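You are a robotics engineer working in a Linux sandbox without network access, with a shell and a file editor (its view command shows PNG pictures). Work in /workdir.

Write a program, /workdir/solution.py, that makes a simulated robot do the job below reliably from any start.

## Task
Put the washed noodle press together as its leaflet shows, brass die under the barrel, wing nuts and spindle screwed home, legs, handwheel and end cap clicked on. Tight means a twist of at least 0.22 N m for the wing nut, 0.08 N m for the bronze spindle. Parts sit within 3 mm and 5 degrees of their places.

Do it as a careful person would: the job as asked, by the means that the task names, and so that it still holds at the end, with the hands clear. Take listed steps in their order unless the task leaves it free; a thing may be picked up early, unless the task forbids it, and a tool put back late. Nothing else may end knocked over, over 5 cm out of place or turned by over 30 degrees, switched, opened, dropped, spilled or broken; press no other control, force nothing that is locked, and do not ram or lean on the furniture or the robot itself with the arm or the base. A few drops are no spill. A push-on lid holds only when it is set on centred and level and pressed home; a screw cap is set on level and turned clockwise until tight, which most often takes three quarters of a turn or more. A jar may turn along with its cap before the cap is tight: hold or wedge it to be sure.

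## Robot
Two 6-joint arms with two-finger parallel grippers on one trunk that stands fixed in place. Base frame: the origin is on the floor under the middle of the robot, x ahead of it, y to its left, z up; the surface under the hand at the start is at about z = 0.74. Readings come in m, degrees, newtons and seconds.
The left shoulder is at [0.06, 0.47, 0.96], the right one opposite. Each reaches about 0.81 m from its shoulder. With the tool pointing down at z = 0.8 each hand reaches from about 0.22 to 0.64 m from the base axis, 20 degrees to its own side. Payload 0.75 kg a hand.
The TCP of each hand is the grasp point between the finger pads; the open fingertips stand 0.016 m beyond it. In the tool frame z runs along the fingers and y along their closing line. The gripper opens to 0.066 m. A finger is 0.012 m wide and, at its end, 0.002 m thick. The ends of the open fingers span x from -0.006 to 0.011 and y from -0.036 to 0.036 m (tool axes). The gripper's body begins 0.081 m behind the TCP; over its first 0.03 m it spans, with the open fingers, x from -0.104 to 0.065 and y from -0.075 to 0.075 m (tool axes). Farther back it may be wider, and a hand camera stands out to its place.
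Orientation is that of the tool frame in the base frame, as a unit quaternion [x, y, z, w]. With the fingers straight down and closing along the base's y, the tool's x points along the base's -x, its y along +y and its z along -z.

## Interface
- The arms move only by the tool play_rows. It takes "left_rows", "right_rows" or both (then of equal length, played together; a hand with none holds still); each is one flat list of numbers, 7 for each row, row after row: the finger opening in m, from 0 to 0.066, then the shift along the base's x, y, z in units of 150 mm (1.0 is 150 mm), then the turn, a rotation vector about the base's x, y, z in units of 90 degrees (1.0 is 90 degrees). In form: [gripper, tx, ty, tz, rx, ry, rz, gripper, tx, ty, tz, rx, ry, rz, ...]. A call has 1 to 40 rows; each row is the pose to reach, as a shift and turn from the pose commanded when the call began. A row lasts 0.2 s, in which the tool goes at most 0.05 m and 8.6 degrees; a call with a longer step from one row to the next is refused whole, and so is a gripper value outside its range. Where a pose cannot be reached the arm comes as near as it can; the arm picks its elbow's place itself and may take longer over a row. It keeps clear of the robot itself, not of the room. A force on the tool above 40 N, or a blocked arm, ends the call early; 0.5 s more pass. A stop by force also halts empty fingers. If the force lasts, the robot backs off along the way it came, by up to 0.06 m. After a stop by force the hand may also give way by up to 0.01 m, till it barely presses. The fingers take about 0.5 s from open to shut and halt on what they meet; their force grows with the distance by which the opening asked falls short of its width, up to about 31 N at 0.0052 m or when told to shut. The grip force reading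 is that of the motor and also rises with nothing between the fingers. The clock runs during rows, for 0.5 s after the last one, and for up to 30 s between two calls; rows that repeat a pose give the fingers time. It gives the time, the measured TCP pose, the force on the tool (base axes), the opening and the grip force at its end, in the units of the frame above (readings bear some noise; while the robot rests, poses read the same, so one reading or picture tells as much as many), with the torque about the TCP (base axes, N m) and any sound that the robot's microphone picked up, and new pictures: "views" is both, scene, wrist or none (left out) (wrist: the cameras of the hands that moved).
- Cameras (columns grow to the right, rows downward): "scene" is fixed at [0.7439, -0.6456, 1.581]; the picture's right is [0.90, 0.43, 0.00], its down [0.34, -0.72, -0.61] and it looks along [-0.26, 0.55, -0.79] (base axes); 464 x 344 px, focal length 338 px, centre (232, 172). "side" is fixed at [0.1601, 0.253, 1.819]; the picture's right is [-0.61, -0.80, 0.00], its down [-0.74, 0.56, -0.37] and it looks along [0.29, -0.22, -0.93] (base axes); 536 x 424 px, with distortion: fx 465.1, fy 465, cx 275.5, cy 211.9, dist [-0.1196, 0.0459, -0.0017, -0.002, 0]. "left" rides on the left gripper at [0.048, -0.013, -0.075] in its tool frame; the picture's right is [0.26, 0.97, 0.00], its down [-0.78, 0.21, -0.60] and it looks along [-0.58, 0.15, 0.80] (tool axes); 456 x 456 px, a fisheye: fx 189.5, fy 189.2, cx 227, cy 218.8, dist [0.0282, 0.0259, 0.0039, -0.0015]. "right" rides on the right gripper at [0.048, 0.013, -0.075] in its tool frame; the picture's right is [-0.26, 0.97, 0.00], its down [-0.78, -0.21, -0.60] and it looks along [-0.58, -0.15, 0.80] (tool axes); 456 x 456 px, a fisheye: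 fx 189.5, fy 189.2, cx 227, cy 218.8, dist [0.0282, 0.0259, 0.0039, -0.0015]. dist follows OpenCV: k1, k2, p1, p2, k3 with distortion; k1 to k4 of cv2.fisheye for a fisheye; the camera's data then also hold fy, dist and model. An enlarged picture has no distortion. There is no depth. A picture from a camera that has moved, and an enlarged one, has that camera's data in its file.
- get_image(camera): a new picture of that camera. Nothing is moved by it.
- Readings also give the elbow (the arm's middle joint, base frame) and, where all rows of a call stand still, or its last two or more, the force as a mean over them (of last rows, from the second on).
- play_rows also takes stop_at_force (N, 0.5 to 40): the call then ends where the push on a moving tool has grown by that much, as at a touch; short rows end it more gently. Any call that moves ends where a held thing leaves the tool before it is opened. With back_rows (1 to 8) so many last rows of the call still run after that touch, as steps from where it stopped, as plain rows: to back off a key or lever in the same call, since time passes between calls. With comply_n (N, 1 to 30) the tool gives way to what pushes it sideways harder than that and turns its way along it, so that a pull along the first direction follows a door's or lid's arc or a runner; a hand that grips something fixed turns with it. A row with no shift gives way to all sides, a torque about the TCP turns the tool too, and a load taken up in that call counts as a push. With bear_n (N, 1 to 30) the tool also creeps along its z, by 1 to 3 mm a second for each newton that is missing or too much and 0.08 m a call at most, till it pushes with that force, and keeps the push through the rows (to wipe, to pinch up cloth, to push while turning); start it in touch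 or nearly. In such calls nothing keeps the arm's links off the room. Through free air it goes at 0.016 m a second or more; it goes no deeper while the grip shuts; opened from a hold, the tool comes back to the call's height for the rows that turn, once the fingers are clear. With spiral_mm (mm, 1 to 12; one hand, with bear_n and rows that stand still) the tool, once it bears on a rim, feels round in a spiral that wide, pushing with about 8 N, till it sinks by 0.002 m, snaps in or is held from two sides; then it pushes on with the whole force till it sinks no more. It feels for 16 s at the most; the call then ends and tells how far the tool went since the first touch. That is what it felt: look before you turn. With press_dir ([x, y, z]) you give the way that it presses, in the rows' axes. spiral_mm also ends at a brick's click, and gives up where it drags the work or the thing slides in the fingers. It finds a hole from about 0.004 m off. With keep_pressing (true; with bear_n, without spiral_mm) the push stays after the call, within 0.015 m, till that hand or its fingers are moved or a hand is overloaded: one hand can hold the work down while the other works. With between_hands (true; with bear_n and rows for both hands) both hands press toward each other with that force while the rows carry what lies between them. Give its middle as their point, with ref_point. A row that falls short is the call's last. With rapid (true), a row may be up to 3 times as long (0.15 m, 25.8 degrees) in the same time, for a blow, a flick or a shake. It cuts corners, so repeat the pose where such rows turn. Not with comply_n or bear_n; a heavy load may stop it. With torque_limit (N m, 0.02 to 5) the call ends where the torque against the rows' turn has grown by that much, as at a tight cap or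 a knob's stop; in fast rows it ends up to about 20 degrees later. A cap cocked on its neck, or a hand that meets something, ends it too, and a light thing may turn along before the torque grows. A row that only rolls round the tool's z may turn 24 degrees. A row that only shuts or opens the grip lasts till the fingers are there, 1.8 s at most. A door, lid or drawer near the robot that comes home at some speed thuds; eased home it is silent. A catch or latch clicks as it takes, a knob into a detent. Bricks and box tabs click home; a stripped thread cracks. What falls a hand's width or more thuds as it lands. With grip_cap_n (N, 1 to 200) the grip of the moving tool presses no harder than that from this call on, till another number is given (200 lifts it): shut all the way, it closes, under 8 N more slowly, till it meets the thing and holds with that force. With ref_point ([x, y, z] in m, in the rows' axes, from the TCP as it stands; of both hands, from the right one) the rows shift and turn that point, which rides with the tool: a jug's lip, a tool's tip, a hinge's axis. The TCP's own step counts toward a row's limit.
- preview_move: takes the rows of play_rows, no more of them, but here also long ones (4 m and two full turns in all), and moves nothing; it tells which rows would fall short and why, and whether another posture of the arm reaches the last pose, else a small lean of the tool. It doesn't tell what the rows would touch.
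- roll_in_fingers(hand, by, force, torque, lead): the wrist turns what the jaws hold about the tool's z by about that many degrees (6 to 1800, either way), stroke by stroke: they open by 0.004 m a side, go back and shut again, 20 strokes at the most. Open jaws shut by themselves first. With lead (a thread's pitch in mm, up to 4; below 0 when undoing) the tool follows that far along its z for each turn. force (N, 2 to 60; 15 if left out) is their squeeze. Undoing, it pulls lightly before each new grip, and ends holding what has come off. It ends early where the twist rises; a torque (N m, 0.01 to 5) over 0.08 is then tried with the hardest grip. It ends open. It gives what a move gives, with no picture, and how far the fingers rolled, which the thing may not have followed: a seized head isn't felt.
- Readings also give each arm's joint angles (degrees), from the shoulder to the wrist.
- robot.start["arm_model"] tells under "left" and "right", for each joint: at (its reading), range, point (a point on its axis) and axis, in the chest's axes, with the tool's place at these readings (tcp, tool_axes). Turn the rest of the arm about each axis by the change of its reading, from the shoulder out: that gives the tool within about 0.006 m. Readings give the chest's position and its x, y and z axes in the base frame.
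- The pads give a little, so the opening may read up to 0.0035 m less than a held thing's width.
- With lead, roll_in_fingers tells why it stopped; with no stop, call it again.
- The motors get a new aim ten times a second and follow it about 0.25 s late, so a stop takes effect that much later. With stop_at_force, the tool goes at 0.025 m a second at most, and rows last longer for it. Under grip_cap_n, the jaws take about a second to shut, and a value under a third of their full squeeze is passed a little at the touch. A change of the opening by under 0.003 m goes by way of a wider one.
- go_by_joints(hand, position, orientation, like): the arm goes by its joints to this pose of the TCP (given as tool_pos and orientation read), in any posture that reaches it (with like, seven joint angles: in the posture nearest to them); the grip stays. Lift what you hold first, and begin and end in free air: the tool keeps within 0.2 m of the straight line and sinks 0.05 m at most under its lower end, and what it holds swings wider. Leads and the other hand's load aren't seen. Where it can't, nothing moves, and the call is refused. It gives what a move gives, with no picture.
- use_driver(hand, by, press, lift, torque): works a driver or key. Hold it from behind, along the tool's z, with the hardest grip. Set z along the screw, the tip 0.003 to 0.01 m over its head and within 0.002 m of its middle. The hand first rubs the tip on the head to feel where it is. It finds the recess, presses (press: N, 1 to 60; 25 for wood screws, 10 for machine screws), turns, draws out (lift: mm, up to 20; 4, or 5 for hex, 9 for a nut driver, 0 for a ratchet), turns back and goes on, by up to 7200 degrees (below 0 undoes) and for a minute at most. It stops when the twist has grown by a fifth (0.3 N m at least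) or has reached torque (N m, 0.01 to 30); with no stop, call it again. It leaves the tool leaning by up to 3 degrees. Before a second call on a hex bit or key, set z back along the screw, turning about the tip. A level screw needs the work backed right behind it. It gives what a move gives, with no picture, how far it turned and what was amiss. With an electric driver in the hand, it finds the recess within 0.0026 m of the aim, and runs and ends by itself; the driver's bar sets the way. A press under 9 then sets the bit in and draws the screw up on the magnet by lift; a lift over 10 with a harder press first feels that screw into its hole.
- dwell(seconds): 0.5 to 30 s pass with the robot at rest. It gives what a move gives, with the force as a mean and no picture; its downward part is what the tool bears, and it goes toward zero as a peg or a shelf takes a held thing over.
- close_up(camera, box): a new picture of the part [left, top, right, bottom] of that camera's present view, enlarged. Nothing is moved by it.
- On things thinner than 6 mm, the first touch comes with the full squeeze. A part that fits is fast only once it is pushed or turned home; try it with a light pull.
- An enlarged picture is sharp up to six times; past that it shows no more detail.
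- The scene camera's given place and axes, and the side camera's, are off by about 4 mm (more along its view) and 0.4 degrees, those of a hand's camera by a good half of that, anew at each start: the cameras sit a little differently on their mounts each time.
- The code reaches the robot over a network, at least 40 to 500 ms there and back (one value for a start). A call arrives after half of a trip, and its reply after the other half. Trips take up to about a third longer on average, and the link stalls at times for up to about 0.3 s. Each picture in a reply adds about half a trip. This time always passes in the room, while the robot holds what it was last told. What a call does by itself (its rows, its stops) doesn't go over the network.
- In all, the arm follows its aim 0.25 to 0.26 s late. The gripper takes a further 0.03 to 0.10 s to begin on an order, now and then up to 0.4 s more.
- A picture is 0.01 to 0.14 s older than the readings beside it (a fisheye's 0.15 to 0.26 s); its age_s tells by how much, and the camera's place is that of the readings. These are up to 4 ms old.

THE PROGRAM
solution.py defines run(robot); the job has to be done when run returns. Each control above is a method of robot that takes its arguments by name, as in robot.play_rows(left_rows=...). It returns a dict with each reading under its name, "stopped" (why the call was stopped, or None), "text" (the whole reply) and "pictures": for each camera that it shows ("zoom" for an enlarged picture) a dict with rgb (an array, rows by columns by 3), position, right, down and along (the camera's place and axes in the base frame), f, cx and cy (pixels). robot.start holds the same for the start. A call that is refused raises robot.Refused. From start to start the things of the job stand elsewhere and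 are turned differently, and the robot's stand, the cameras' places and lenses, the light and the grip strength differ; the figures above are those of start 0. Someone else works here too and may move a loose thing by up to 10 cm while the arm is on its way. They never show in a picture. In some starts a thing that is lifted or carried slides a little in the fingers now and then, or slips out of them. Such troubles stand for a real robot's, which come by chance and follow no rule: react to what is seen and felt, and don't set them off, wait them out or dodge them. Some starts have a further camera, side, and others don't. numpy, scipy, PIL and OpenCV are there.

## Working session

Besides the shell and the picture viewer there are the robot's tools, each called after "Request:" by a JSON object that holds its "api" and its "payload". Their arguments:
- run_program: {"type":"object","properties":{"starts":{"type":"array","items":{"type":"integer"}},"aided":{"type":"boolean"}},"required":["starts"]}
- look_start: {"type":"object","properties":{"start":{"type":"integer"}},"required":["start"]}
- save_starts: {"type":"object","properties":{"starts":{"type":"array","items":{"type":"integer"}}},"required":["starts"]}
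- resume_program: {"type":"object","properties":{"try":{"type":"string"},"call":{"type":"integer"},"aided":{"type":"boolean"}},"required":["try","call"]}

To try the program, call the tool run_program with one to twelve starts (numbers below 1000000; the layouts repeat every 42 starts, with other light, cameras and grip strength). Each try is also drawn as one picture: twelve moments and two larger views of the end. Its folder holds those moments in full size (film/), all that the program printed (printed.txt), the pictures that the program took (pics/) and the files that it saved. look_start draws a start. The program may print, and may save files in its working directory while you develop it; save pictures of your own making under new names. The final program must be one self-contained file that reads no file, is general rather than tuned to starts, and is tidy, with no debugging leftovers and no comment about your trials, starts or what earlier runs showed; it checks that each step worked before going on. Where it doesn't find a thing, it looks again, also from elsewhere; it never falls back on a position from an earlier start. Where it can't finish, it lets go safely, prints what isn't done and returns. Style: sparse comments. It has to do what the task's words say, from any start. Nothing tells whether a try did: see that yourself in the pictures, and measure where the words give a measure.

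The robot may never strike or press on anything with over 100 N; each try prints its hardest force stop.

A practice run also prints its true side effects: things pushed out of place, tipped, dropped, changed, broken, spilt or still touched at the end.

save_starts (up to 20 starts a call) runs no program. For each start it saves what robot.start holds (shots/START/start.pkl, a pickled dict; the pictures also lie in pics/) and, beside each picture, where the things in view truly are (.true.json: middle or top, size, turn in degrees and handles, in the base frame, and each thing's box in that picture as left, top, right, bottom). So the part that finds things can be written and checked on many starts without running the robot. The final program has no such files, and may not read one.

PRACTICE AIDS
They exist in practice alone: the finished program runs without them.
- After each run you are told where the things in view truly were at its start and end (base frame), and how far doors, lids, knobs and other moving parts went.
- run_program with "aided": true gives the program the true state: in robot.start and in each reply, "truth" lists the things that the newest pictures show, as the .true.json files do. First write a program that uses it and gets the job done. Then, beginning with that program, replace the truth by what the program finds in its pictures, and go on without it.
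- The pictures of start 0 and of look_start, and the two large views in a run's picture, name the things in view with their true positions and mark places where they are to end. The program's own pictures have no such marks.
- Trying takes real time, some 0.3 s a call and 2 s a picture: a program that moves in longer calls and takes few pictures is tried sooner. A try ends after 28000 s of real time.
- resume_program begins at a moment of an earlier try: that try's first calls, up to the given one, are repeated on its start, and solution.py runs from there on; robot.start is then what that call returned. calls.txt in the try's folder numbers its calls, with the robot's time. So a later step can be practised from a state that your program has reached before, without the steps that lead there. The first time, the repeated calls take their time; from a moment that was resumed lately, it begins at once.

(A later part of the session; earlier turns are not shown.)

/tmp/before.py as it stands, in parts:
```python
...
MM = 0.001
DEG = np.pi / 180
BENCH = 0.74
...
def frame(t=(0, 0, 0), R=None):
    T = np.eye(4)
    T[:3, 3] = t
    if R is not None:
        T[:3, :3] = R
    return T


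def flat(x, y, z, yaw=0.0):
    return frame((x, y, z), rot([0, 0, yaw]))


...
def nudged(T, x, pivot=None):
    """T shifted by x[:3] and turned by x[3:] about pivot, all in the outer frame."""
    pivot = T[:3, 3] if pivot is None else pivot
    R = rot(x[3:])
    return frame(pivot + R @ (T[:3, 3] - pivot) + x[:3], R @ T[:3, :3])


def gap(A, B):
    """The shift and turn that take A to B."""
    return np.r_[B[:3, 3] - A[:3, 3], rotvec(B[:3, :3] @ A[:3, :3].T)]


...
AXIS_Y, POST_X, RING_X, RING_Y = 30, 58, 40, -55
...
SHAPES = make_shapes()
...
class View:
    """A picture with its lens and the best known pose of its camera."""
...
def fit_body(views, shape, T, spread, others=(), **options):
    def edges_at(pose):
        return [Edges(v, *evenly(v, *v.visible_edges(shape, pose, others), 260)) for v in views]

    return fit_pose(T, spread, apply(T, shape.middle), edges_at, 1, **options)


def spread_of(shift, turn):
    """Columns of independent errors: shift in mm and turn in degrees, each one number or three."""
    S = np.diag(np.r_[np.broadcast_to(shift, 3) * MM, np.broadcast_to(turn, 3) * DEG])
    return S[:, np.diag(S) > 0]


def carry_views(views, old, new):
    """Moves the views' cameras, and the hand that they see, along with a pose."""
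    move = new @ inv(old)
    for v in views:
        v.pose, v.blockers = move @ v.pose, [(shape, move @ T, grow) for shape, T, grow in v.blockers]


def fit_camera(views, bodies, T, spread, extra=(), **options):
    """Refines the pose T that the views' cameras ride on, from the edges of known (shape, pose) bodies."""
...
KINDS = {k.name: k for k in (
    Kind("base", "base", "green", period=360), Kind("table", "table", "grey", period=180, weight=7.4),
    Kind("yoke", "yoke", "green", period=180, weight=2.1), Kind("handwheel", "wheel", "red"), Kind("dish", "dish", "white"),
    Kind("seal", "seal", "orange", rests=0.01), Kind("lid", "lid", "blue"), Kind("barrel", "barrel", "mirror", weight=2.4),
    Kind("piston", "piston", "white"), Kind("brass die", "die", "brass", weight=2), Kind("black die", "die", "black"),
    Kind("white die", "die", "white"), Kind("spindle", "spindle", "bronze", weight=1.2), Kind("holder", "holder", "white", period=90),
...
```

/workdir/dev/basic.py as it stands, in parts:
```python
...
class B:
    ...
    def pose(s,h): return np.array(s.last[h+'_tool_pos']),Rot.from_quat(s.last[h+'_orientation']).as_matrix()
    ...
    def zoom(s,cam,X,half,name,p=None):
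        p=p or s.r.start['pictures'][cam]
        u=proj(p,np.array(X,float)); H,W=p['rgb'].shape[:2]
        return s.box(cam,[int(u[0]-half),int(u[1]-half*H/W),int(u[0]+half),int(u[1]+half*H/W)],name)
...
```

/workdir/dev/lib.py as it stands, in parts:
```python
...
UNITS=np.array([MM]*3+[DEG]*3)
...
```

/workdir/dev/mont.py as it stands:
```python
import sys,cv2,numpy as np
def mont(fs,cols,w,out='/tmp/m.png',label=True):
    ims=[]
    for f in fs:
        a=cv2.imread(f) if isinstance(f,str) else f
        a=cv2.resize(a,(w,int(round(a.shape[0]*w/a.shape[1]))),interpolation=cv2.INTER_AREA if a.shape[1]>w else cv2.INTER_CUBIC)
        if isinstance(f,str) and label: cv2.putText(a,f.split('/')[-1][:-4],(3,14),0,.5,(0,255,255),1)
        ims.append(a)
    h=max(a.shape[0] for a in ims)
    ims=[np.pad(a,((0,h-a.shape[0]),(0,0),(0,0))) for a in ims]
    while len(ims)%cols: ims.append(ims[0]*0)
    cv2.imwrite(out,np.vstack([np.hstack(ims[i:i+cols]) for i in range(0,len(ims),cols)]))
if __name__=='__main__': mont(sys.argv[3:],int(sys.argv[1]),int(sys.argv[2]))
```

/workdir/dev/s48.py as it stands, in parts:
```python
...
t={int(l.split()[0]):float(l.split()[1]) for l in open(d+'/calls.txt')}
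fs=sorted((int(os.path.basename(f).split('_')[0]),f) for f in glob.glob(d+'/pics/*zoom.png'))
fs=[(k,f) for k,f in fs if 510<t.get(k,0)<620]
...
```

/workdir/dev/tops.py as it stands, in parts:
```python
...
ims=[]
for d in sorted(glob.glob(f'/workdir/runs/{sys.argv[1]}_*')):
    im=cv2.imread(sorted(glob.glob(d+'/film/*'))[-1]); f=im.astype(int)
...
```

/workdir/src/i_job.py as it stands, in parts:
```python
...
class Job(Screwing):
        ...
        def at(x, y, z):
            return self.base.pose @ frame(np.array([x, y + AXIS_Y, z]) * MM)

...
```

View /tmp/m.png

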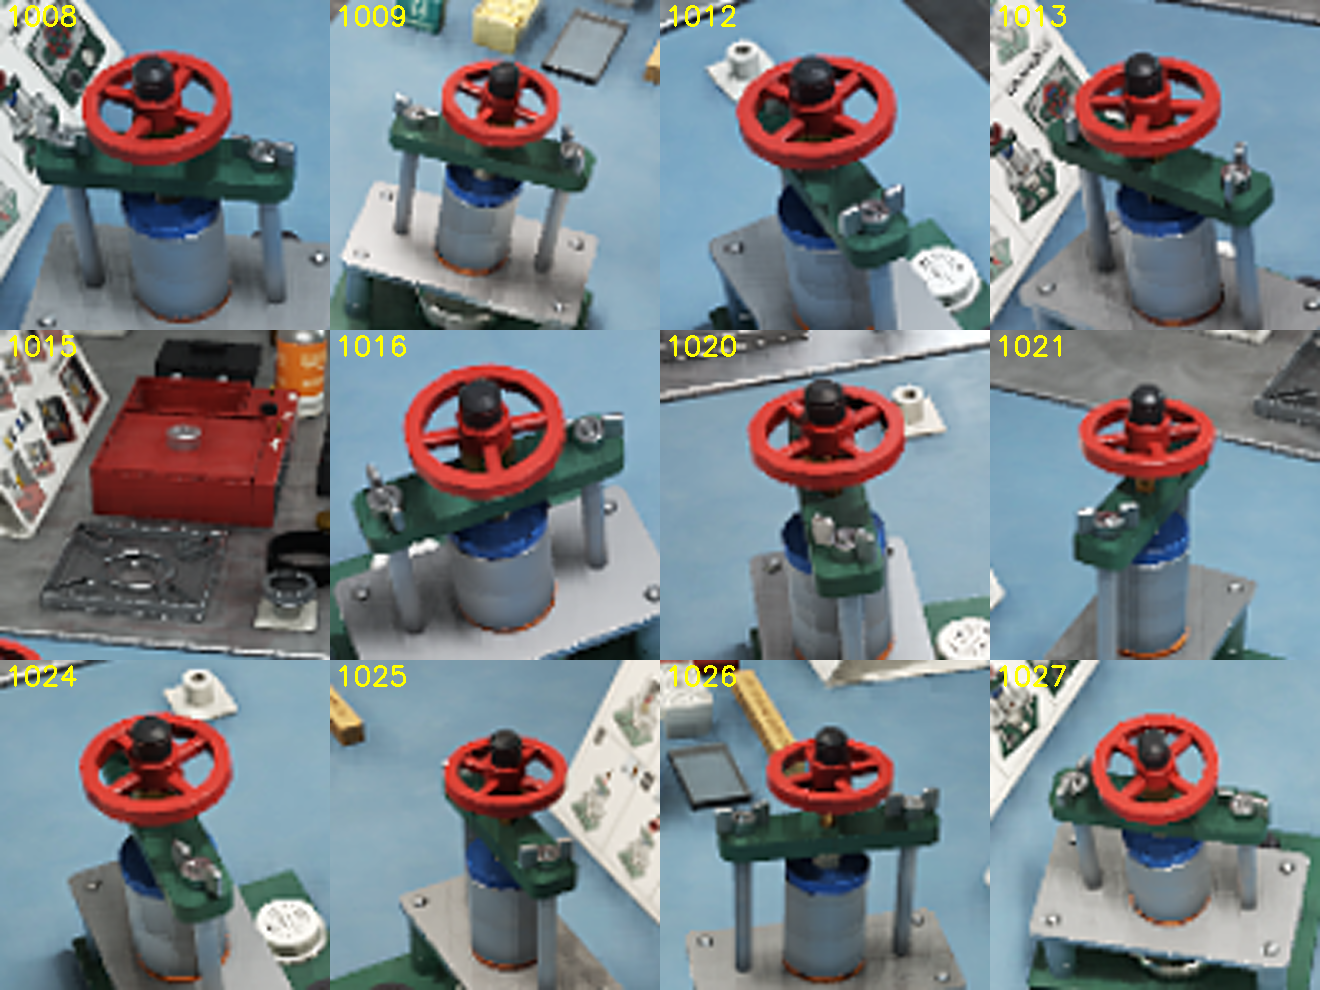

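```bash
cd /workdir && ls runs/045_start1013/pics | sort -n | tail -4; cat runs/045_start1013/pics/$(ls runs/045_start1013/pics | sort -n | grep zoom.json | tail -1); cat > dev/s49.py <<'E'
from lib import *
d='/workdir/runs/'+sys.argv[1]; lo,hi=map(int,sys.argv[2:4])
fs=sorted((int(os.path.basename(f).split('_')[0]),f) for f in glob.glob(d+'/pics/*zoom.png'))
fs=[(k,f) for k,f in fs if lo<=k<=hi]
ims=[]; S=int(sys.argv[4]) if len(sys.argv)>4 else 190
for k,f in fs[:56]:
    c=cv2.resize(cv2.imread(f)[::-1,::-1],(S,S)); cv2.putText(c,f'{k}',(5,20),0,.6,(0,255,255),2); ims.append(c)
mont(ims,1520//S,S)
E
python3 dev/s49.py 045_start1013 1000 1290
```

```text
1592_zoom.json
1592_zoom.png
1593_right.json
1593_right.png
{"position": [0.4888, -0.086, 0.844], "right": [-0.5867, 0.7996, 0.1284], "down": [0.3526, 0.1094, 0.9294], "along": [0.729, 0.5905, -0.3461], "f": 326.8, "cx": 246.8, "cy": 424.6, "age_s": 0.214}
```

View /tmp/m.png

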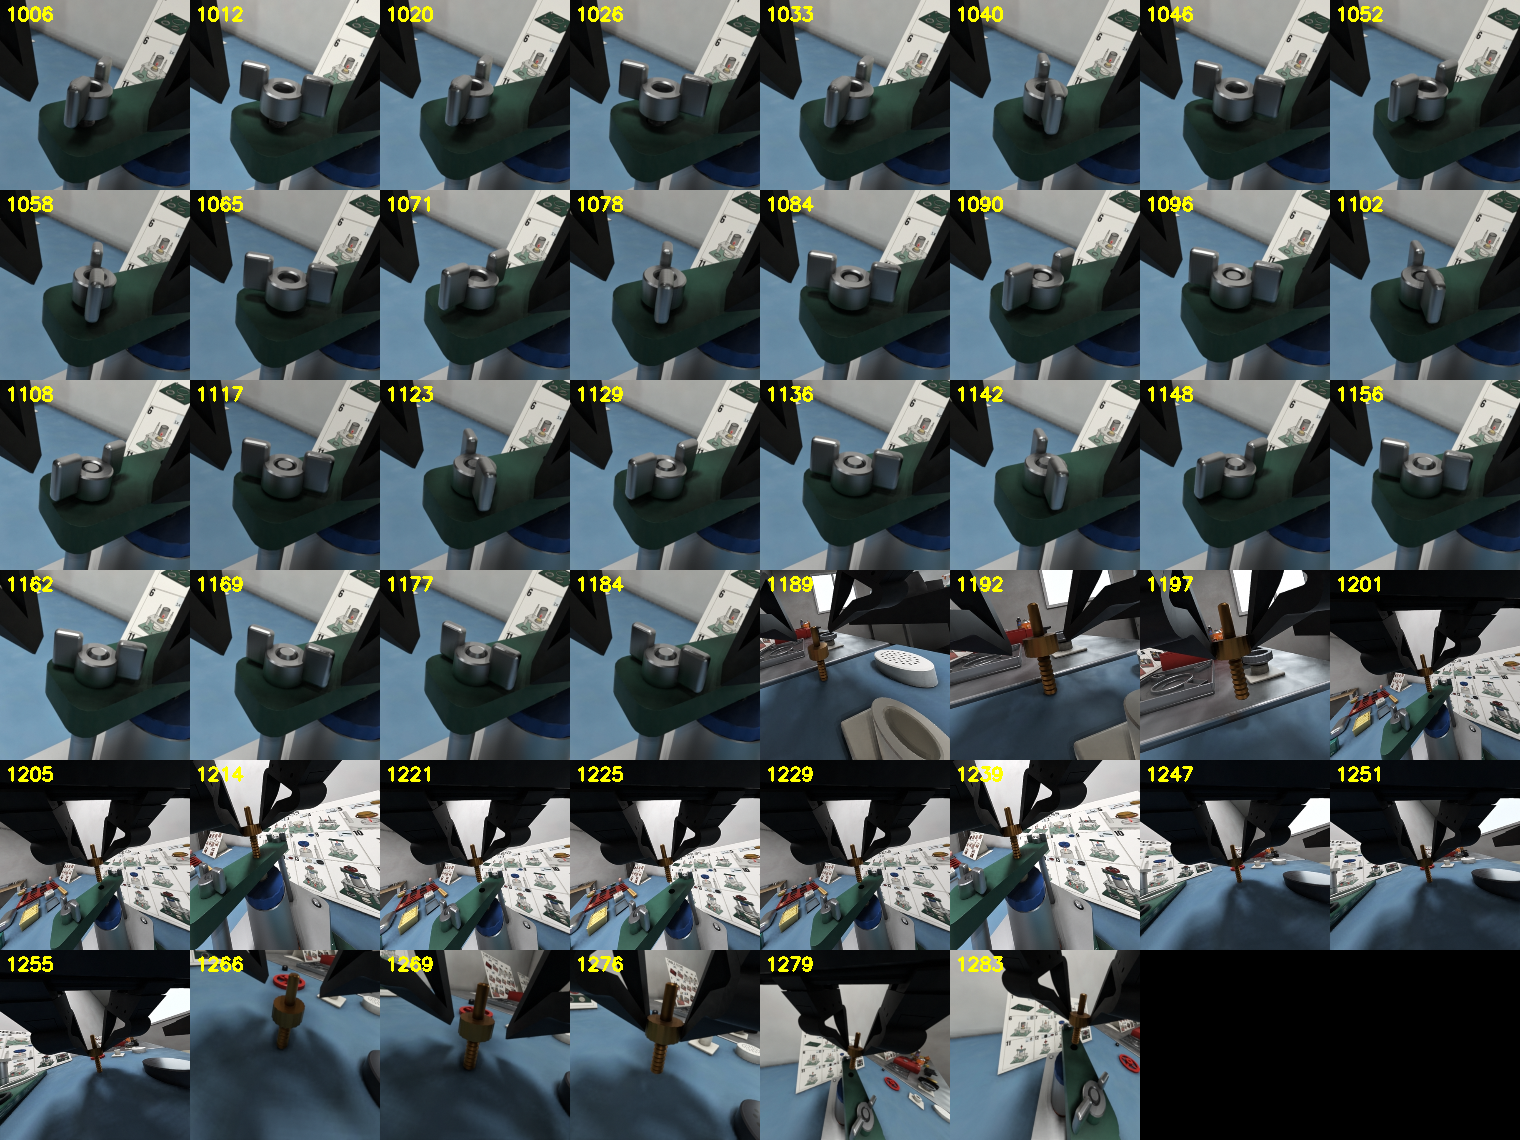

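```bash
cd /workdir && ls runs/045_start1013/pics | sort -n | grep zoom.png | awk -F_ '$1>1280 && $1<1420 {printf "%s ",$1}'; echo; ls runs/045_start1016/pics | sort -n | grep zoom.png | awk -F_ '$1>1050 && $1<1380 {printf "%s ",$1}'; cat > dev/s50.py <<'E'
from lib import *
d='/workdir/runs/'+sys.argv[1]
ims=[]
for k in sys.argv[2:]:
    im=cv2.imread(f'{d}/pics/{k}_zoom.png')[::-1,::-1].copy(); f=im.astype(float)+4
    r=((f[...,2]>f[...,0]*2.2)&(f[...,1]>f[...,0]*1.5)&(f[...,2]>f[...,1]*1.2)&(f[...,2]<f[...,1]*2)).astype(np.float32)
    y,x=np.unravel_index(cv2.GaussianBlur(r,(0,0),25).argmax(),r.shape); h=95
    y=np.clip(y+30,h,im.shape[0]-h); x=np.clip(x,h,im.shape[1]-h)
    c=cv2.resize(im[y-h:y+h,x-h:x+h],(380,380),interpolation=cv2.INTER_CUBIC); c=(255*(c/255)**.65).astype(np.uint8); cv2.putText(c,k,(5,20),0,.6,(0,255,255),2); ims.append(c)
mont(ims,4,380)
E
python3 dev/s50.py 045_start1013 1205 1214 1239 $(ls runs/045_start1013/pics | sort -n | grep zoom.png | awk -F_ '$1>1280 && $1<1400 {printf "%s ",$1}' | cut -d' ' -f1-17); for s in 83 74 82 81 51 56 52 53 57 48 44 62; do sed -n '/STEP 14/,/SWING/p' runs/044_start$s/log.txt | grep -i "put\|left\|miss\|seek\|inspect" | tr '\n' '|' | cut -c1-260; echo; done
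```

```text
1283 1293 1300 1304 1314 1322 1326 1336 1339 1344 1347 1351 1355 1364 1369 1373 1377 1381 1385 1396 1408 1419 
1053 1059 1066 1073 1079 1086 1092 1099 1105 1108 1113 1117 1121 1130 1137 1141 1149 1155 1159 1163 1172 1175 1180 1183 1187 1196 1203 1207 1217 1224 1228 1232 1242 1245 1252 1255 1259 1269 1274 1280 1284 1288 1292 1303 1314 1326 1337 1348 1359 1370 1378 939 1730s inspect spindle 0.79 90 [0.2 0.1 -0.7 -0.1 0.7 -0.0]|

1173 1934s inspect spindle 0.73 125 [0.4 0.1 -0.0 -0.2 0.6 0.0]|

1072 2007s inspect spindle 0.77 77 [0.4 1.0 -0.9 0.3 1.2 0.0]|

988 1682s inspect spindle 0.78 122 [0.6 -0.2 -0.5 -0.5 0.2 -0.0]|

1189 2207s inspect spindle 0.75 122 [1.3 -0.1 -0.5 -0.5 0.2 0.0]|

1183 2039s inspect spindle 0.76 75 [0.7 0.2 -0.1 -1.1 0.9 0.0]|

985 1825s inspect spindle 0.73 68 [0.3 0.8 -1.3 -0.1 1.2 0.0]|985 1825s SWING left 55.00 90.60|

547 936s seek 1.20 [0.1 0.4 -3.7 -0.4 0.4 -0.1] [-15.8, -22.9, 3.5]|556 944s inspect wing nut 0.66 118 [-0.8 -0.1 -0.0 0.3 -0.0 -0.2]|556 944s SWING left 42.50 126.30|

1017 1830s inspect spindle 0.77 120 [0.4 1.3 -0.6 -0.1 0.4 0.0]|1017 1830s SWING left 22.50 146.70|

1050 2262s inspect spindle 0.72 91 [0.7 -0.0 -0.5 -0.5 1.0 -0.0]|

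1068 1860s inspect spindle 0.79 76 [-0.0 1.0 -0.4 -0.2 0.7 0.0]|1068 1860s SWING left 57.50 95.70|

1440 2832s inspect spindle 0.74 91 [1.4 0.5 -0.7 0.0 1.0 -0.0]|1440 2832s SWING left 55.00 100.80|
```

View /tmp/m.png

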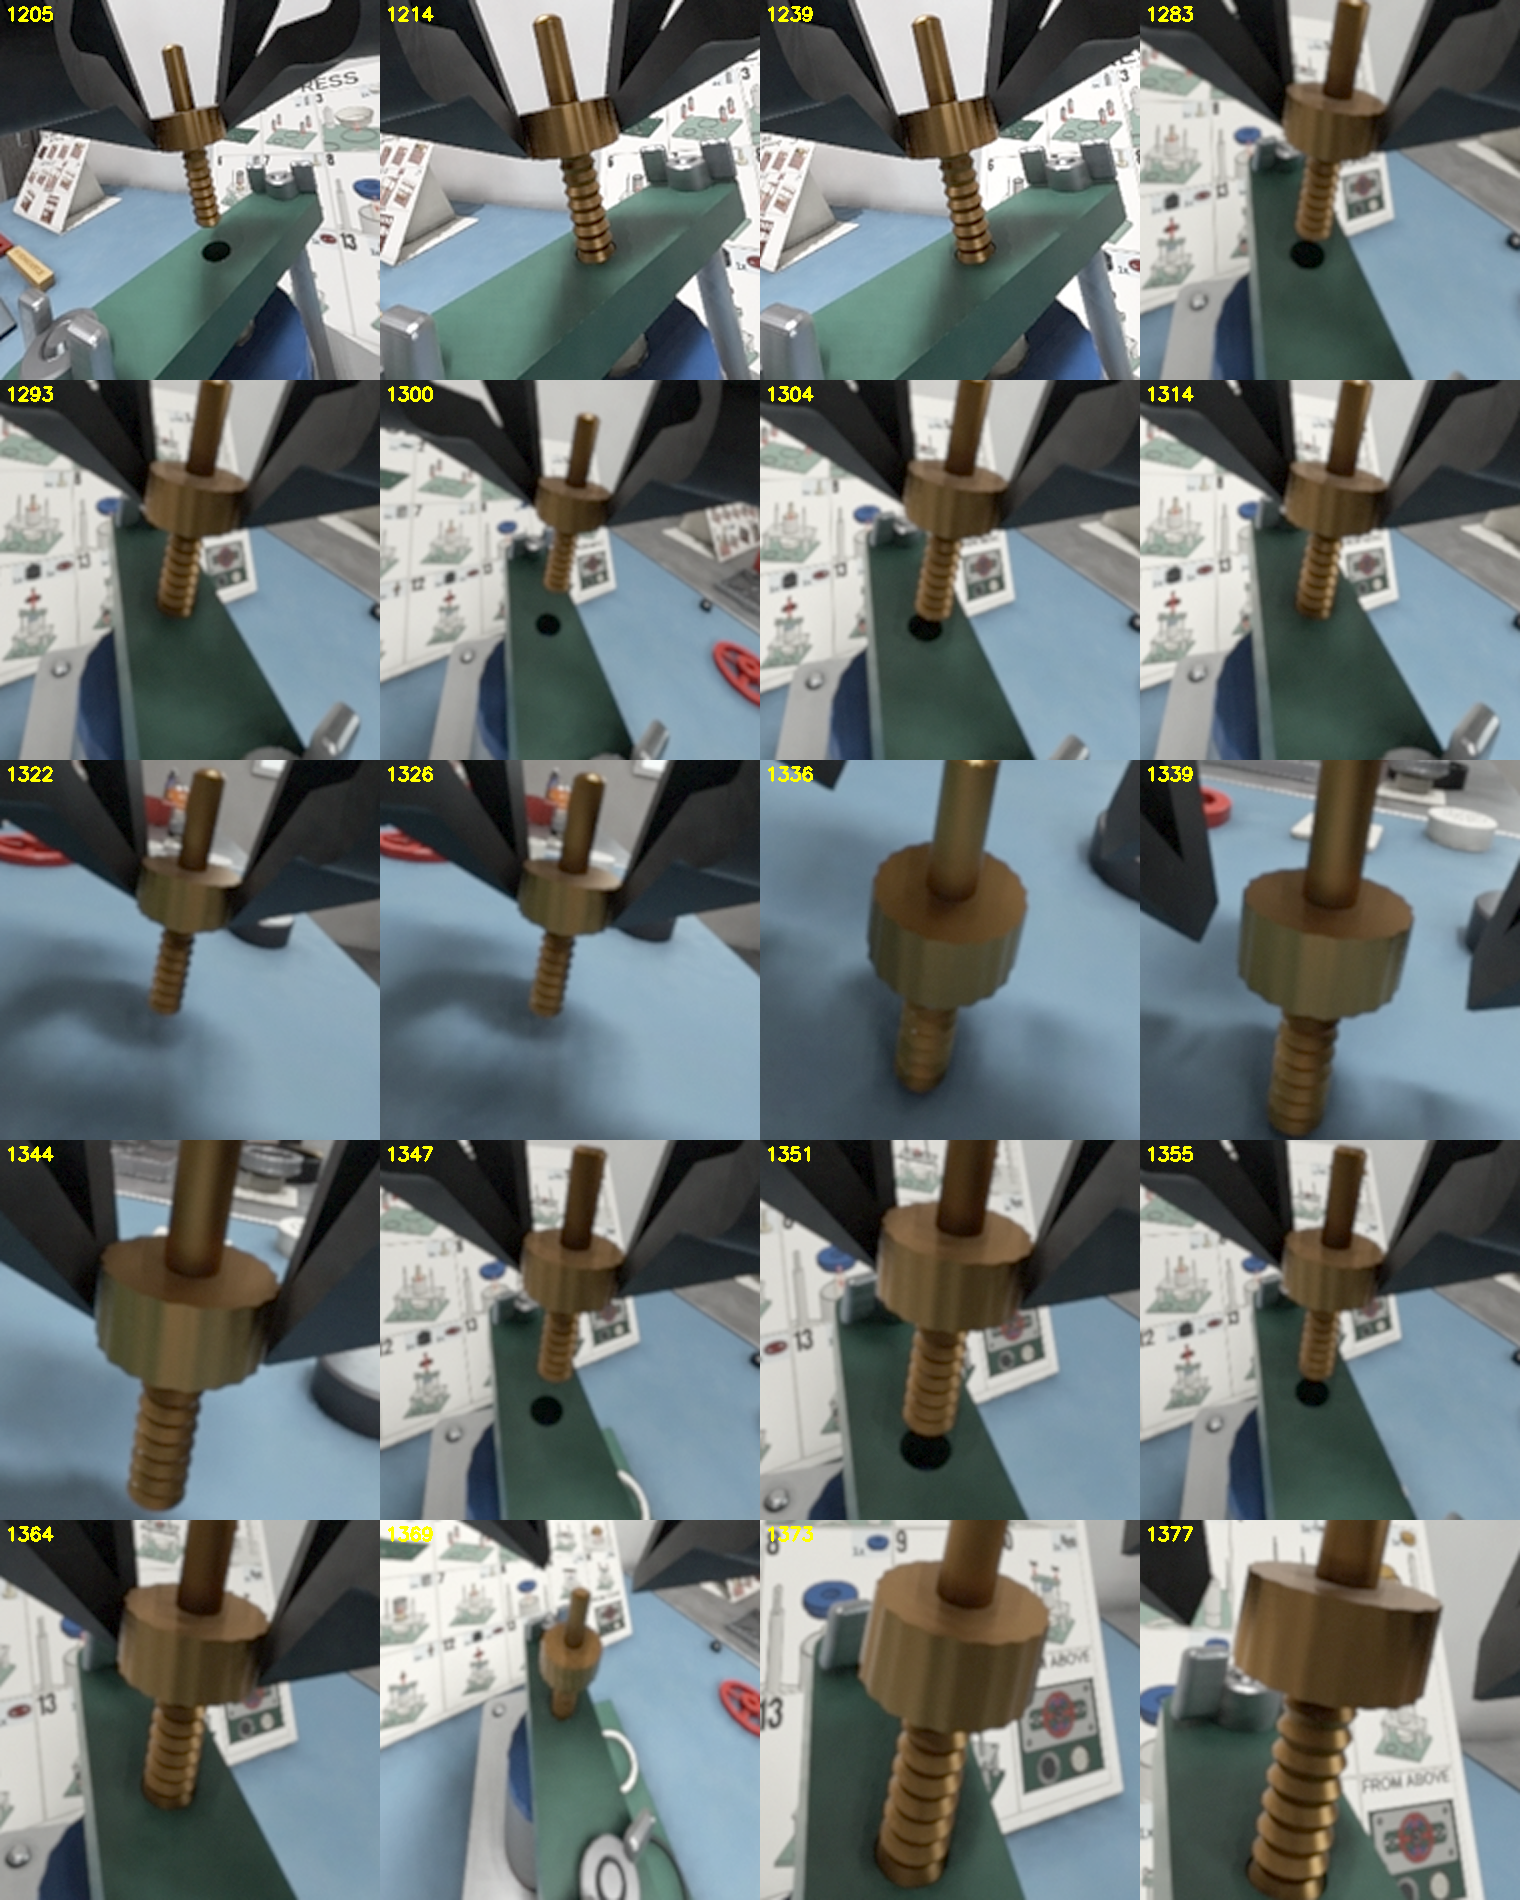

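```bash
cd /workdir && sed -n '/^def fit_body/,$p' src/c_vision.py | head -70; sed -n '/^class View/,/def project/p' src/c_vision.py; grep -n "spindle" src/b_parts.py src/e_search.py src/f_plan.py src/a_geom.py; grep -n "DEV.note" src/g_work.py | sed -n 1,60p | cut -c1-170; sed -n '/STEP 14/,/SWING/p' runs/044_start62/log.txt | cut -c1-140
```

```text
def fit_body(views, shape, T, spread, others=(), **options):
    def edges_at(pose):
        return [Edges(v, *evenly(v, *v.visible_edges(shape, pose, others), 260)) for v in views]

    return fit_pose(T, spread, apply(T, shape.middle), edges_at, 1, **options)


def spread_of(shift, turn):
    """Columns of independent errors: shift in mm and turn in degrees, each one number or three."""
    S = np.diag(np.r_[np.broadcast_to(shift, 3) * MM, np.broadcast_to(turn, 3) * DEG])
    return S[:, np.diag(S) > 0]


def carry_views(views, old, new):
    """Moves the views' cameras, and the hand that they see, along with a pose."""
    move = new @ inv(old)
    for v in views:
        v.pose, v.blockers = move @ v.pose, [(shape, move @ T, grow) for shape, T, grow in v.blockers]


def fit_camera(views, bodies, T, spread, extra=(), **options):
    """Refines the pose T that the views' cameras ride on, from the edges of known (shape, pose) bodies."""
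    mount = inv(T) @ views[0].pose

    def carry(pose):
        carry_views(views, views[0].pose, pose @ mount)

    def edges_at(pose):
        carry(pose)
        groups = []
        for v in views:
            seen = [v.visible_edges(s, at, [(o, p, -0.12 * MM) for o, p in bodies if p is not at] + list(extra)) for s, at in bodies]
            groups.append(Edges(v, *evenly(v, np.vstack([p for p, _ in seen]), np.vstack([d for _, d in seen]), 500)))
        return groups

    fit = fit_pose(T, spread, T[:3, 3], edges_at, -1, **options)
    carry(fit.pose)
    return fit


def evenly(view, P, D, most):
    """Edge points thinned so that none crowd in the picture."""
    if len(P):
        cell = np.floor(view.project(P) / 4).astype(int)
        keep = np.sort(np.unique(cell[:, 0] * 4096 + cell[:, 1], return_index=True)[1])
        P, D = P[keep], D[keep]
    return thinned(P, D, most)


class View:
    """A picture with its lens and the best known pose of its camera."""

    def __init__(self, picture):
        self.rgb = np.ascontiguousarray(picture["rgb"])
        self.size = np.array(self.rgb.shape[1::-1])
        self.focal = np.array([picture["f"], picture.get("fy", picture["f"])], float)
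        self.centre = np.array([picture["cx"], picture["cy"]], float) - PIXEL_MIDDLE
        self.model, self.dist = picture.get("model"), picture.get("dist")
        axes = np.array([picture["right"], picture["down"], picture["along"]], float).T
        self.given = frame(picture["position"], Rotation.from_matrix(axes).as_matrix())
        self.pose = self.given.copy()
        self.blockers = []
        self._slopes = None

    @property
    def eye(self):
        return self.pose[:3, 3]

    def lens(self, Q):
        z = Q[..., 2:]
        if self.model == "fisheye":
            r = np.linalg.norm(Q[..., :2], axis=-1, keepdims=True) + 1e-12
            t = np.arctan2(r, z)
            k, s = self.dist, t * t
            uv = Q[..., :2] * (t * (1 + s * (k[0] + s * (k[1] + s * (k[2] + s * k[3])))) / r)
        else:
            uv = Q[..., :2] / np.maximum(z, 1e-4)
            if self.model == "radial":
                k1, k2, p1, p2, k3 = self.dist
                u, v = np.clip(uv[..., 0], -1.3, 1.3), np.clip(uv[..., 1], -1.3, 1.3)
                s = u * u + v * v
                g = 1 + s * (k1 + s * (k2 + s * k3))
                uv = np.stack([u * g + 2 * p1 * u * v + p2 * (s + 2 * u * u), v * g + p1 * (s + 2 * v * v) + 2 * p2 * u * v], -1)
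        return uv * self.focal + self.centre

    def project(self, P):
src/b_parts.py:36:        "spindle": Shape().round(0, 34, 5.85).round(34, 48, 14.8).round(48, 75.5, 4.95).round(75.5, 77, 3.8, rims="", flank=False),
src/e_search.py:59:    Kind("white die", "die", "white"), Kind("spindle", "spindle", "bronze", weight=1.2), Kind("holder", "holder", "white", period=90),
src/f_plan.py:191:           "spindle": (33, 8, 29.7, 200), "handwheel": (10.7, 10, 27.9, 200), "end cap": (2, 9, 22, 200),
94:                DEV.note("base", score, fit.quality, fit.count)  # dev
131:                    DEV.note("found", kind.name, score, T[:2, 3], yaw_of(T) / DEG, "lying" * lying(T), quiet=True)  # dev
136:        DEV.note("missing", [kind.name for kind in kinds if wanted(kind)])  # dev
149:        DEV.note("locate", fit.quality, fit.count, gap(tool, fit.pose) / UNITS)  # dev
215:        DEV.note("inspect", thing.name, fit.quality, fit.count, gap(pose, fit.pose) / UNITS)  # dev
247:            DEV.note("searched", thing.name, score, T[:3, 3] / MM, yaw_of(T) / DEG, "lying" * lying(T))  # dev
295:        DEV.note("sight", thing.name, fit.quality, fit.count, gap(thing.pose, fit.pose) / UNITS)  # dev
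325:            DEV.note("at grasp", gap(aim, arm.read) / UNITS)  # dev
331:            DEV.note("width", arm.width / MM, arm.reading("gripper_force"))  # dev
347:            DEV.note("pulled", arm.reading("ft_force"))  # dev
364:        DEV.note("load", arm.load, arm.overload(arm.angles, thing), (arm.read - aim)[2, 3] / MM)  # dev
406:            DEV.note("sought", fit.quality, len(others))  # dev
409:        DEV.note("feel", fit.quality, fit.count, gap(held.pose, pose) / UNITS)  # dev
432:            DEV.note("host", fit.quality, fit.count, gap(host.pose, fit.pose)[:3] / MM)  # dev
448:            DEV.note("seek", norm(stretch[-1]) / MM, gap(over, arm.read) / UNITS, arm.reading("ft_force"))  # dev
468:            DEV.note("lowered", stop / MM, gap(seated, arm.read) / UNITS)  # dev
508:            DEV.note("pressed", force, arm.reading("ft_force"))  # dev
533:            DEV.note("hover", miss / UNITS, arm.overload(arm.angles, held))  # dev
541:            DEV.note("above", gap(seated, arm.read) / UNITS)  # dev
552:        DEV.note("inside", left / MM, self.clicked(since))  # dev
556:            DEV.note("seen at", miss * seat.slack / UNITS)  # dev
627:        DEV.note("TAMP", plan.cost, plan.arm and plan.arm.hand, plan.grasp and 180 - lean_of(plan.grasp.pose) / DEG)  # dev
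662:        DEV.note("fallen", fit.quality, fit.count, apply(fit.pose, shape.middle) / MM, lean_of(fit.pose) / DEG)  # dev
681:            DEV.note("PLAN", seat.name, plan.arm.hand, plan.cost, "drag" if plan.dragging else "rest" if plan.resting else "seat", "tilt", 180 - lean_of(plan.grasp.po
704:            DEV.note("REPLAN", plan.resting, plan.goal[:2, 3])  # dev
1408 2784s === STEP 14 spindle
1408 2784s PLAN spindle right 4.69 seat tilt 40.00 [0.511 -0.153] [0.528 0.013]
1411 2791s sight spindle 0.70 132 [-2.1 -1.8 0.4 -0.5 -0.2 -0.0]
1414 2795s sight spindle 0.73 128 [-0.0 -0.2 0.4 -0.1 -0.1 -0.0]
1415 2797s at grasp [1.1 -0.2 0.6 0.1 -0.2 0.0]
1416 2799s width 28.60 26.70
1417 2801s load 2.30 -3.59 27.15
1419 2803s feel 0.73 111 [-0.6 0.0 0.2 -0.3 -0.3 0.2]
1423 2811s feel 0.78 83 [-0.1 -0.1 1.0 -0.1 0.8 0.1]
1423 2811s locate 0.56 905 [0.3 -2.2 0.4 0.4 0.2 -0.2]
1423 2811s host 0.70 185 [1.0 0.4 -0.1]
1423 2811s hover [-1.0 1.0 -19.3 -0.3 -0.4 0.1] -2.91
1427 2815s feel 0.77 107 [0.3 -0.2 -0.5 0.1 0.1 -0.1]
1427 2815s locate 0.56 924 [-0.1 -0.9 0.4 0.2 0.0 -0.2]
1427 2815s host 0.78 173 [1.0 0.1 0.2]
1427 2815s hover [0.2 0.5 -12.4 0.1 0.1 0.2] -2.91
1428 2818s above [0.3 0.3 8.0 -0.0 -0.2 -0.0]
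1429 2820s lowered -1.50 [1.4 0.5 -0.8 0.2 -0.3 -0.2]
1430 2821s lowered -1.50 [0.7 -0.3 -0.2 0.1 -0.1 -0.1]
1431 2823s pressed 6 [-2.1, -2.4, 9.3]
1432 2824s inside -0.19 False
1435 2826s feel 0.78 105 [0.5 0.0 -0.5 -0.0 0.6 0.0]
1435 2826s locate 0.58 924 [0.1 0.1 0.2 0.1 0.0 0.0]
1435 2826s host 0.76 155 [0.5 -0.1 0.3]
1435 2826s seen at [1.1 0.2 -0.5 -0.2 0.3 0.1]
1440 2832s locate 0.60 829 [0.6 -1.0 0.4 0.2 0.2 -0.2]
1440 2832s inspect spindle 0.74 91 [1.4 0.5 -0.7 0.0 1.0 -0.0]
1440 2832s SWING left 55.00 100.80
```

```bash
cd /workdir && cat > dev/s51.py <<'E'
from lib import *
import json
def view(d,k,n):
    p=json.load(open(f'{d}/pics/{k}_{n}.json')); p['rgb']=cv2.imread(f'{d}/pics/{k}_{n}.png')[:,:,::-1]; return View(p)
rng=np.random.default_rng(0)
for run,b,ks in (('045_start1013',(.531,.041,-14),(1214,1239,1293,1314,1364)),('045_start1016',(.54,.03,9),(1130,1149,1196,1217,1269))):
    d='/workdir/runs/'+run; B=flat(b[0],b[1],BENCH,b[2]*DEG); at=lambda x,y,z:B@frame(np.array([x,y+AXIS_Y,z])*MM)
    bodies=[(SHAPES['base'],B)]+[(KINDS[n].shape if hasattr(KINDS[n],'shape') else SHAPES[n],at(0,0,z)) for n,z in (('table',76),('barrel',89),('lid',152),('yoke',184))]
    for k in ks:
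        whole=[os.path.basename(f)[:-4].split('_')[1] for f in glob.glob(f'{d}/pics/{k+1}_*.png')][0]
        best=None
        for i in range(8):
            vs=[view(d,k,'zoom'),view(d,k+1,whole)]; T=vs[0].pose.copy(); T2=nudged(T,rng.normal(0,1,6)*UNITS*[4,4,4,2,2,2]*(i>0)); carry_views(vs,T,T2)
            f=fit_camera(vs,bodies,T2,spread_of(6,3),most=70); f=fit_camera(vs,bodies,f.pose,spread_of(2,1))
            if best is None or f.quality>best[0].quality: best=f,vs
        f,vs=best
        y=fit_body(vs[:1],SHAPES['yoke'],at(0,0,184),spread_of([1,1,.3],0))
        s=max((fit_body(vs[:1],SHAPES['spindle'],at(0,0,197.3+h),spread_of(2,[2,2,0]),[(*bodies[-1],0)]) for h in (0,4)),key=lambda f:f.quality)
        print(run,k,whole,'cam %.2f yoke %.2f'%(f.quality,y.quality),gap(at(0,0,184),y.pose)[:3]/MM,'spindle %.2f'%s.quality,gap(at(0,0,197.3),s.pose)/UNITS)
E
python3 dev/s51.py; for f in runs/03[4-9]*/log.txt runs/04*/log.txt; do sed -n '/STEP 1[0-9] spindle/,/SWING/p' $f | grep "seen at\|inside\|TROUBLE" | sed 's/.*seen at//; s/.*inside//; s/.*TROUBLE/ T/; s/False//' | cut -c1-34 | tr '\n' ' '| sed "s|^|${f:5:12} |"; echo; done | grep . | cut -c1-220
```

```text
045_start1013 1214 right cam 0.60 yoke 0.60 [-1.14  0.35 -0.05] spindle 0.77 [ 0.45  0.31 -0.35 -0.33  0.8   0.  ]
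045_start1013 1239 right cam 0.62 yoke 0.60 [-1.15  0.43 -0.07] spindle 0.76 [ 0.96  0.34 -0.22 -0.02  0.17  0.  ]
045_start1013 1293 left cam 0.53 yoke 0.53 [-1.6   0.57  0.25] spindle 0.75 [-0.32  0.98  0.3   0.87  0.22 -0.  ]
045_start1013 1314 left cam 0.54 yoke 0.52 [-2.11  0.7   0.31] spindle 0.73 [-0.64  0.96  0.65  0.47 -0.28  0.  ]
045_start1013 1364 left cam 0.56 yoke 0.53 [-0.37  0.26  0.13] spindle 0.73 [-1.14  1.21  0.54  0.78  0.3  -0.  ]
045_start1016 1130 right cam 0.53 yoke 0.50 [-0.61 -0.16 -0.04] spindle 0.73 [ 1.55  0.29  0.1  -0.24 -0.56 -0.  ]
045_start1016 1149 right cam 0.55 yoke 0.46 [-0.03 -0.07  0.06] spindle 0.71 [-3.93 -1.63  2.58 -0.11 -0.08  0.  ]
045_start1016 1196 right cam 0.55 yoke 0.45 [-0.49 -0.17 -0.08] spindle 0.70 [ 0.86 -0.17 -0.12 -0.39  0.21 -0.  ]
045_start1016 1217 right cam 0.55 yoke 0.46 [-0.16 -0.04  0.03] spindle 0.70 [ 1.59  1.02  0.74  0.6  -1.79  0.  ]
045_start1016 1269 right cam 0.56 yoke 0.49 [-0.07 -0.   -0.06] spindle 0.70 [ 1.2  -0.02  0.21  0.1  -0.7   0.  ]
034_start10/  -0.03   [0.7 0.1 -0.2 -0.1 -0.3 -0.2] 
034_start11/  0.00   [0.3 -0.2 -0.0 -0.0 0.1 -0.2] 
034_start14/  0.25   [0.3 0.2 0.0 -0.4 -0.0 0.1] 
034_start16/  1.41   -1.16   [0.0 -0.4 -0.8 0.7 0.5 -0.1] 
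034_start4/l  -1.06   [0.3 1.4 -0.3 -0.4 0.0 0.0] 
034_start6/l  -0.25   [0.4 -0.1 -0.4 -0.3 0.3 -0.0] 
034_start7/l  -0.59   [0.6 0.5 -0.5 -0.2 0.0 0.2] 
034_start8/l  0.25   [1.1 0.7 -0.4 -0.1 -0.1 -0.4] 
034_start9/l  -0.70   [-0.3 -0.2 -0.4 -0.4 0.3 0.2] 
035_start13/  -0.05   [0.7 -0.3 -0.6 -0.3 -0.2 -0.4] 
035_start18/  -0.48   [0.6 -0.2 -0.1 -0.6 0.1 0.2] 
035_start2/l  4.35   [-0.2 1.4 4.2 0.1 -0.1 -0.1]  T Setback('it did not go in') put  0.70   [0.7 -0.5 0.0 -0.4 -0.2 -0.0] 
036_start0/l  0.06   [1.0 0.3 -0.5 -0.6 0.1 -0.2] 
036_start1/l  -0.10   [0.9 0.5 -0.3 -0.1 0.3 0.0] 
036_start12/  0.41   [0.3 0.3 0.1 -0.1 -0.0 -0.3] 
036_start15/  -0.06   [0.9 1.0 -0.4 -0.4 0.3 -0.2] 
036_start17/  -0.27   [0.5 1.1 -0.4 -0.3 0.3 -0.3] 
036_start19/  -0.28   [-0.5 0.2 -0.2 0.3 0.4 -0.0] 
036_start20/  -0.06   [-0.0 -0.2 -0.3 -0.5 0.2 0.3] 
036_start21/  0.15   [0.2 0.8 0.1 0.0 -0.1 -0.2] 
036_start22/  0.45   [0.3 1.1 0.4 -0.2 0.1 -0.4] 
036_start23/  -0.21   [0.1 -0.5 -0.1 -1.0 0.4 0.1] 
036_start3/l  0.84   [-1.4 2.4 1.5 1.5 1.0 0.1] 
036_start5/l  0.69   [1.3 0.2 -0.2 -0.3 0.1 0.1] 
038_start24/  -0.54   [-0.0 -0.6 -1.0 0.4 0.7 -0.1] 
038_start26/  1.03   [0.5 0.6 0.1 0.3 -0.4 0.4] 
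038_start28/  0.23   [0.5 -0.3 -0.3 -0.1 -0.3 0.1] 
038_start29/  -0.27   [0.6 0.9 -0.3 0.2 0.2 -0.1] 
038_start30/  1.64   [3.4 3.7 1.0 2.2 -2.0 0.6]  T Setback('it did not go in') put  2.22   [1.1 1.8 2.5 1.1 -0.6 -0.0]  T Setback('it did not go in') put  2.13   -0.05   [0.8 -1.2 -0.6 -0.0 0.1 0.3] 
038_start31/  T Missing('it is not to be found'  T Missing('it is not to be found'  T Missing('it is not to be found'  T Missing('it is not to be found' 
039_start27/  -0.26   [-0.2 -0.5 0.0 -0.5 0.2 -0.1] 
039_start31/  -0.50   [-0.3 -0.8 -0.2 0.1 -0.1 -0.2] 
039_start33/  -0.47   [0.2 -0.1 -0.3 -0.3 0.0 -0.6] 
039_start34/  -0.55   [0.4 0.2 -0.3 -0.4 0.1 0.3] 
039_start35/  -0.21   [0.3 -0.3 -0.1 -0.2 -0.1 -0.4] 
039_start36/  -0.05   [0.5 -0.5 -0.1 -0.4 0.1 -0.2] 
039_start37/  0.20   [0.3 -0.5 -0.2 -0.2 0.1 0.6] 
039_start38/  0.29   [0.5 1.4 0.2 -0.2 -0.3 0.5] 
044_start44/  -0.35   [0.1 0.5 -0.1 -0.2 0.3 -0.0] 
044_start48/  -0.49   [0.7 -0.2 -0.6 -0.3 0.3 -0.3] 
044_start51/  -0.42   [0.4 -0.1 -0.2 -0.6 0.3 0.1] 
044_start52/  -0.26   [0.9 0.5 -0.5 -0.4 0.3 -0.3] 
044_start53/  -0.14   [0.5 -0.4 -0.3 0.1 -0.0 -0.1] 
044_start56/  0.08   [0.7 0.1 -0.1 -0.8 0.8 0.3] 
044_start57/  -0.27   [0.9 1.5 -0.0 -0.1 0.5 -0.2] 
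044_start62/  -0.19   [1.1 0.2 -0.5 -0.2 0.3 0.1] 
044_start74/  0.77   [-0.1 -0.4 -0.0 -0.1 0.1 0.3] 
044_start81/  -0.26   [0.6 0.0 -0.2 0.0 -0.2 -0.2] 
044_start82/  0.18   [0.7 0.4 -0.3 -0.3 0.0 0.3] 
044_start83/  -0.08   [0.2 -0.1 -0.4 0.0 0.1 0.1] 
```

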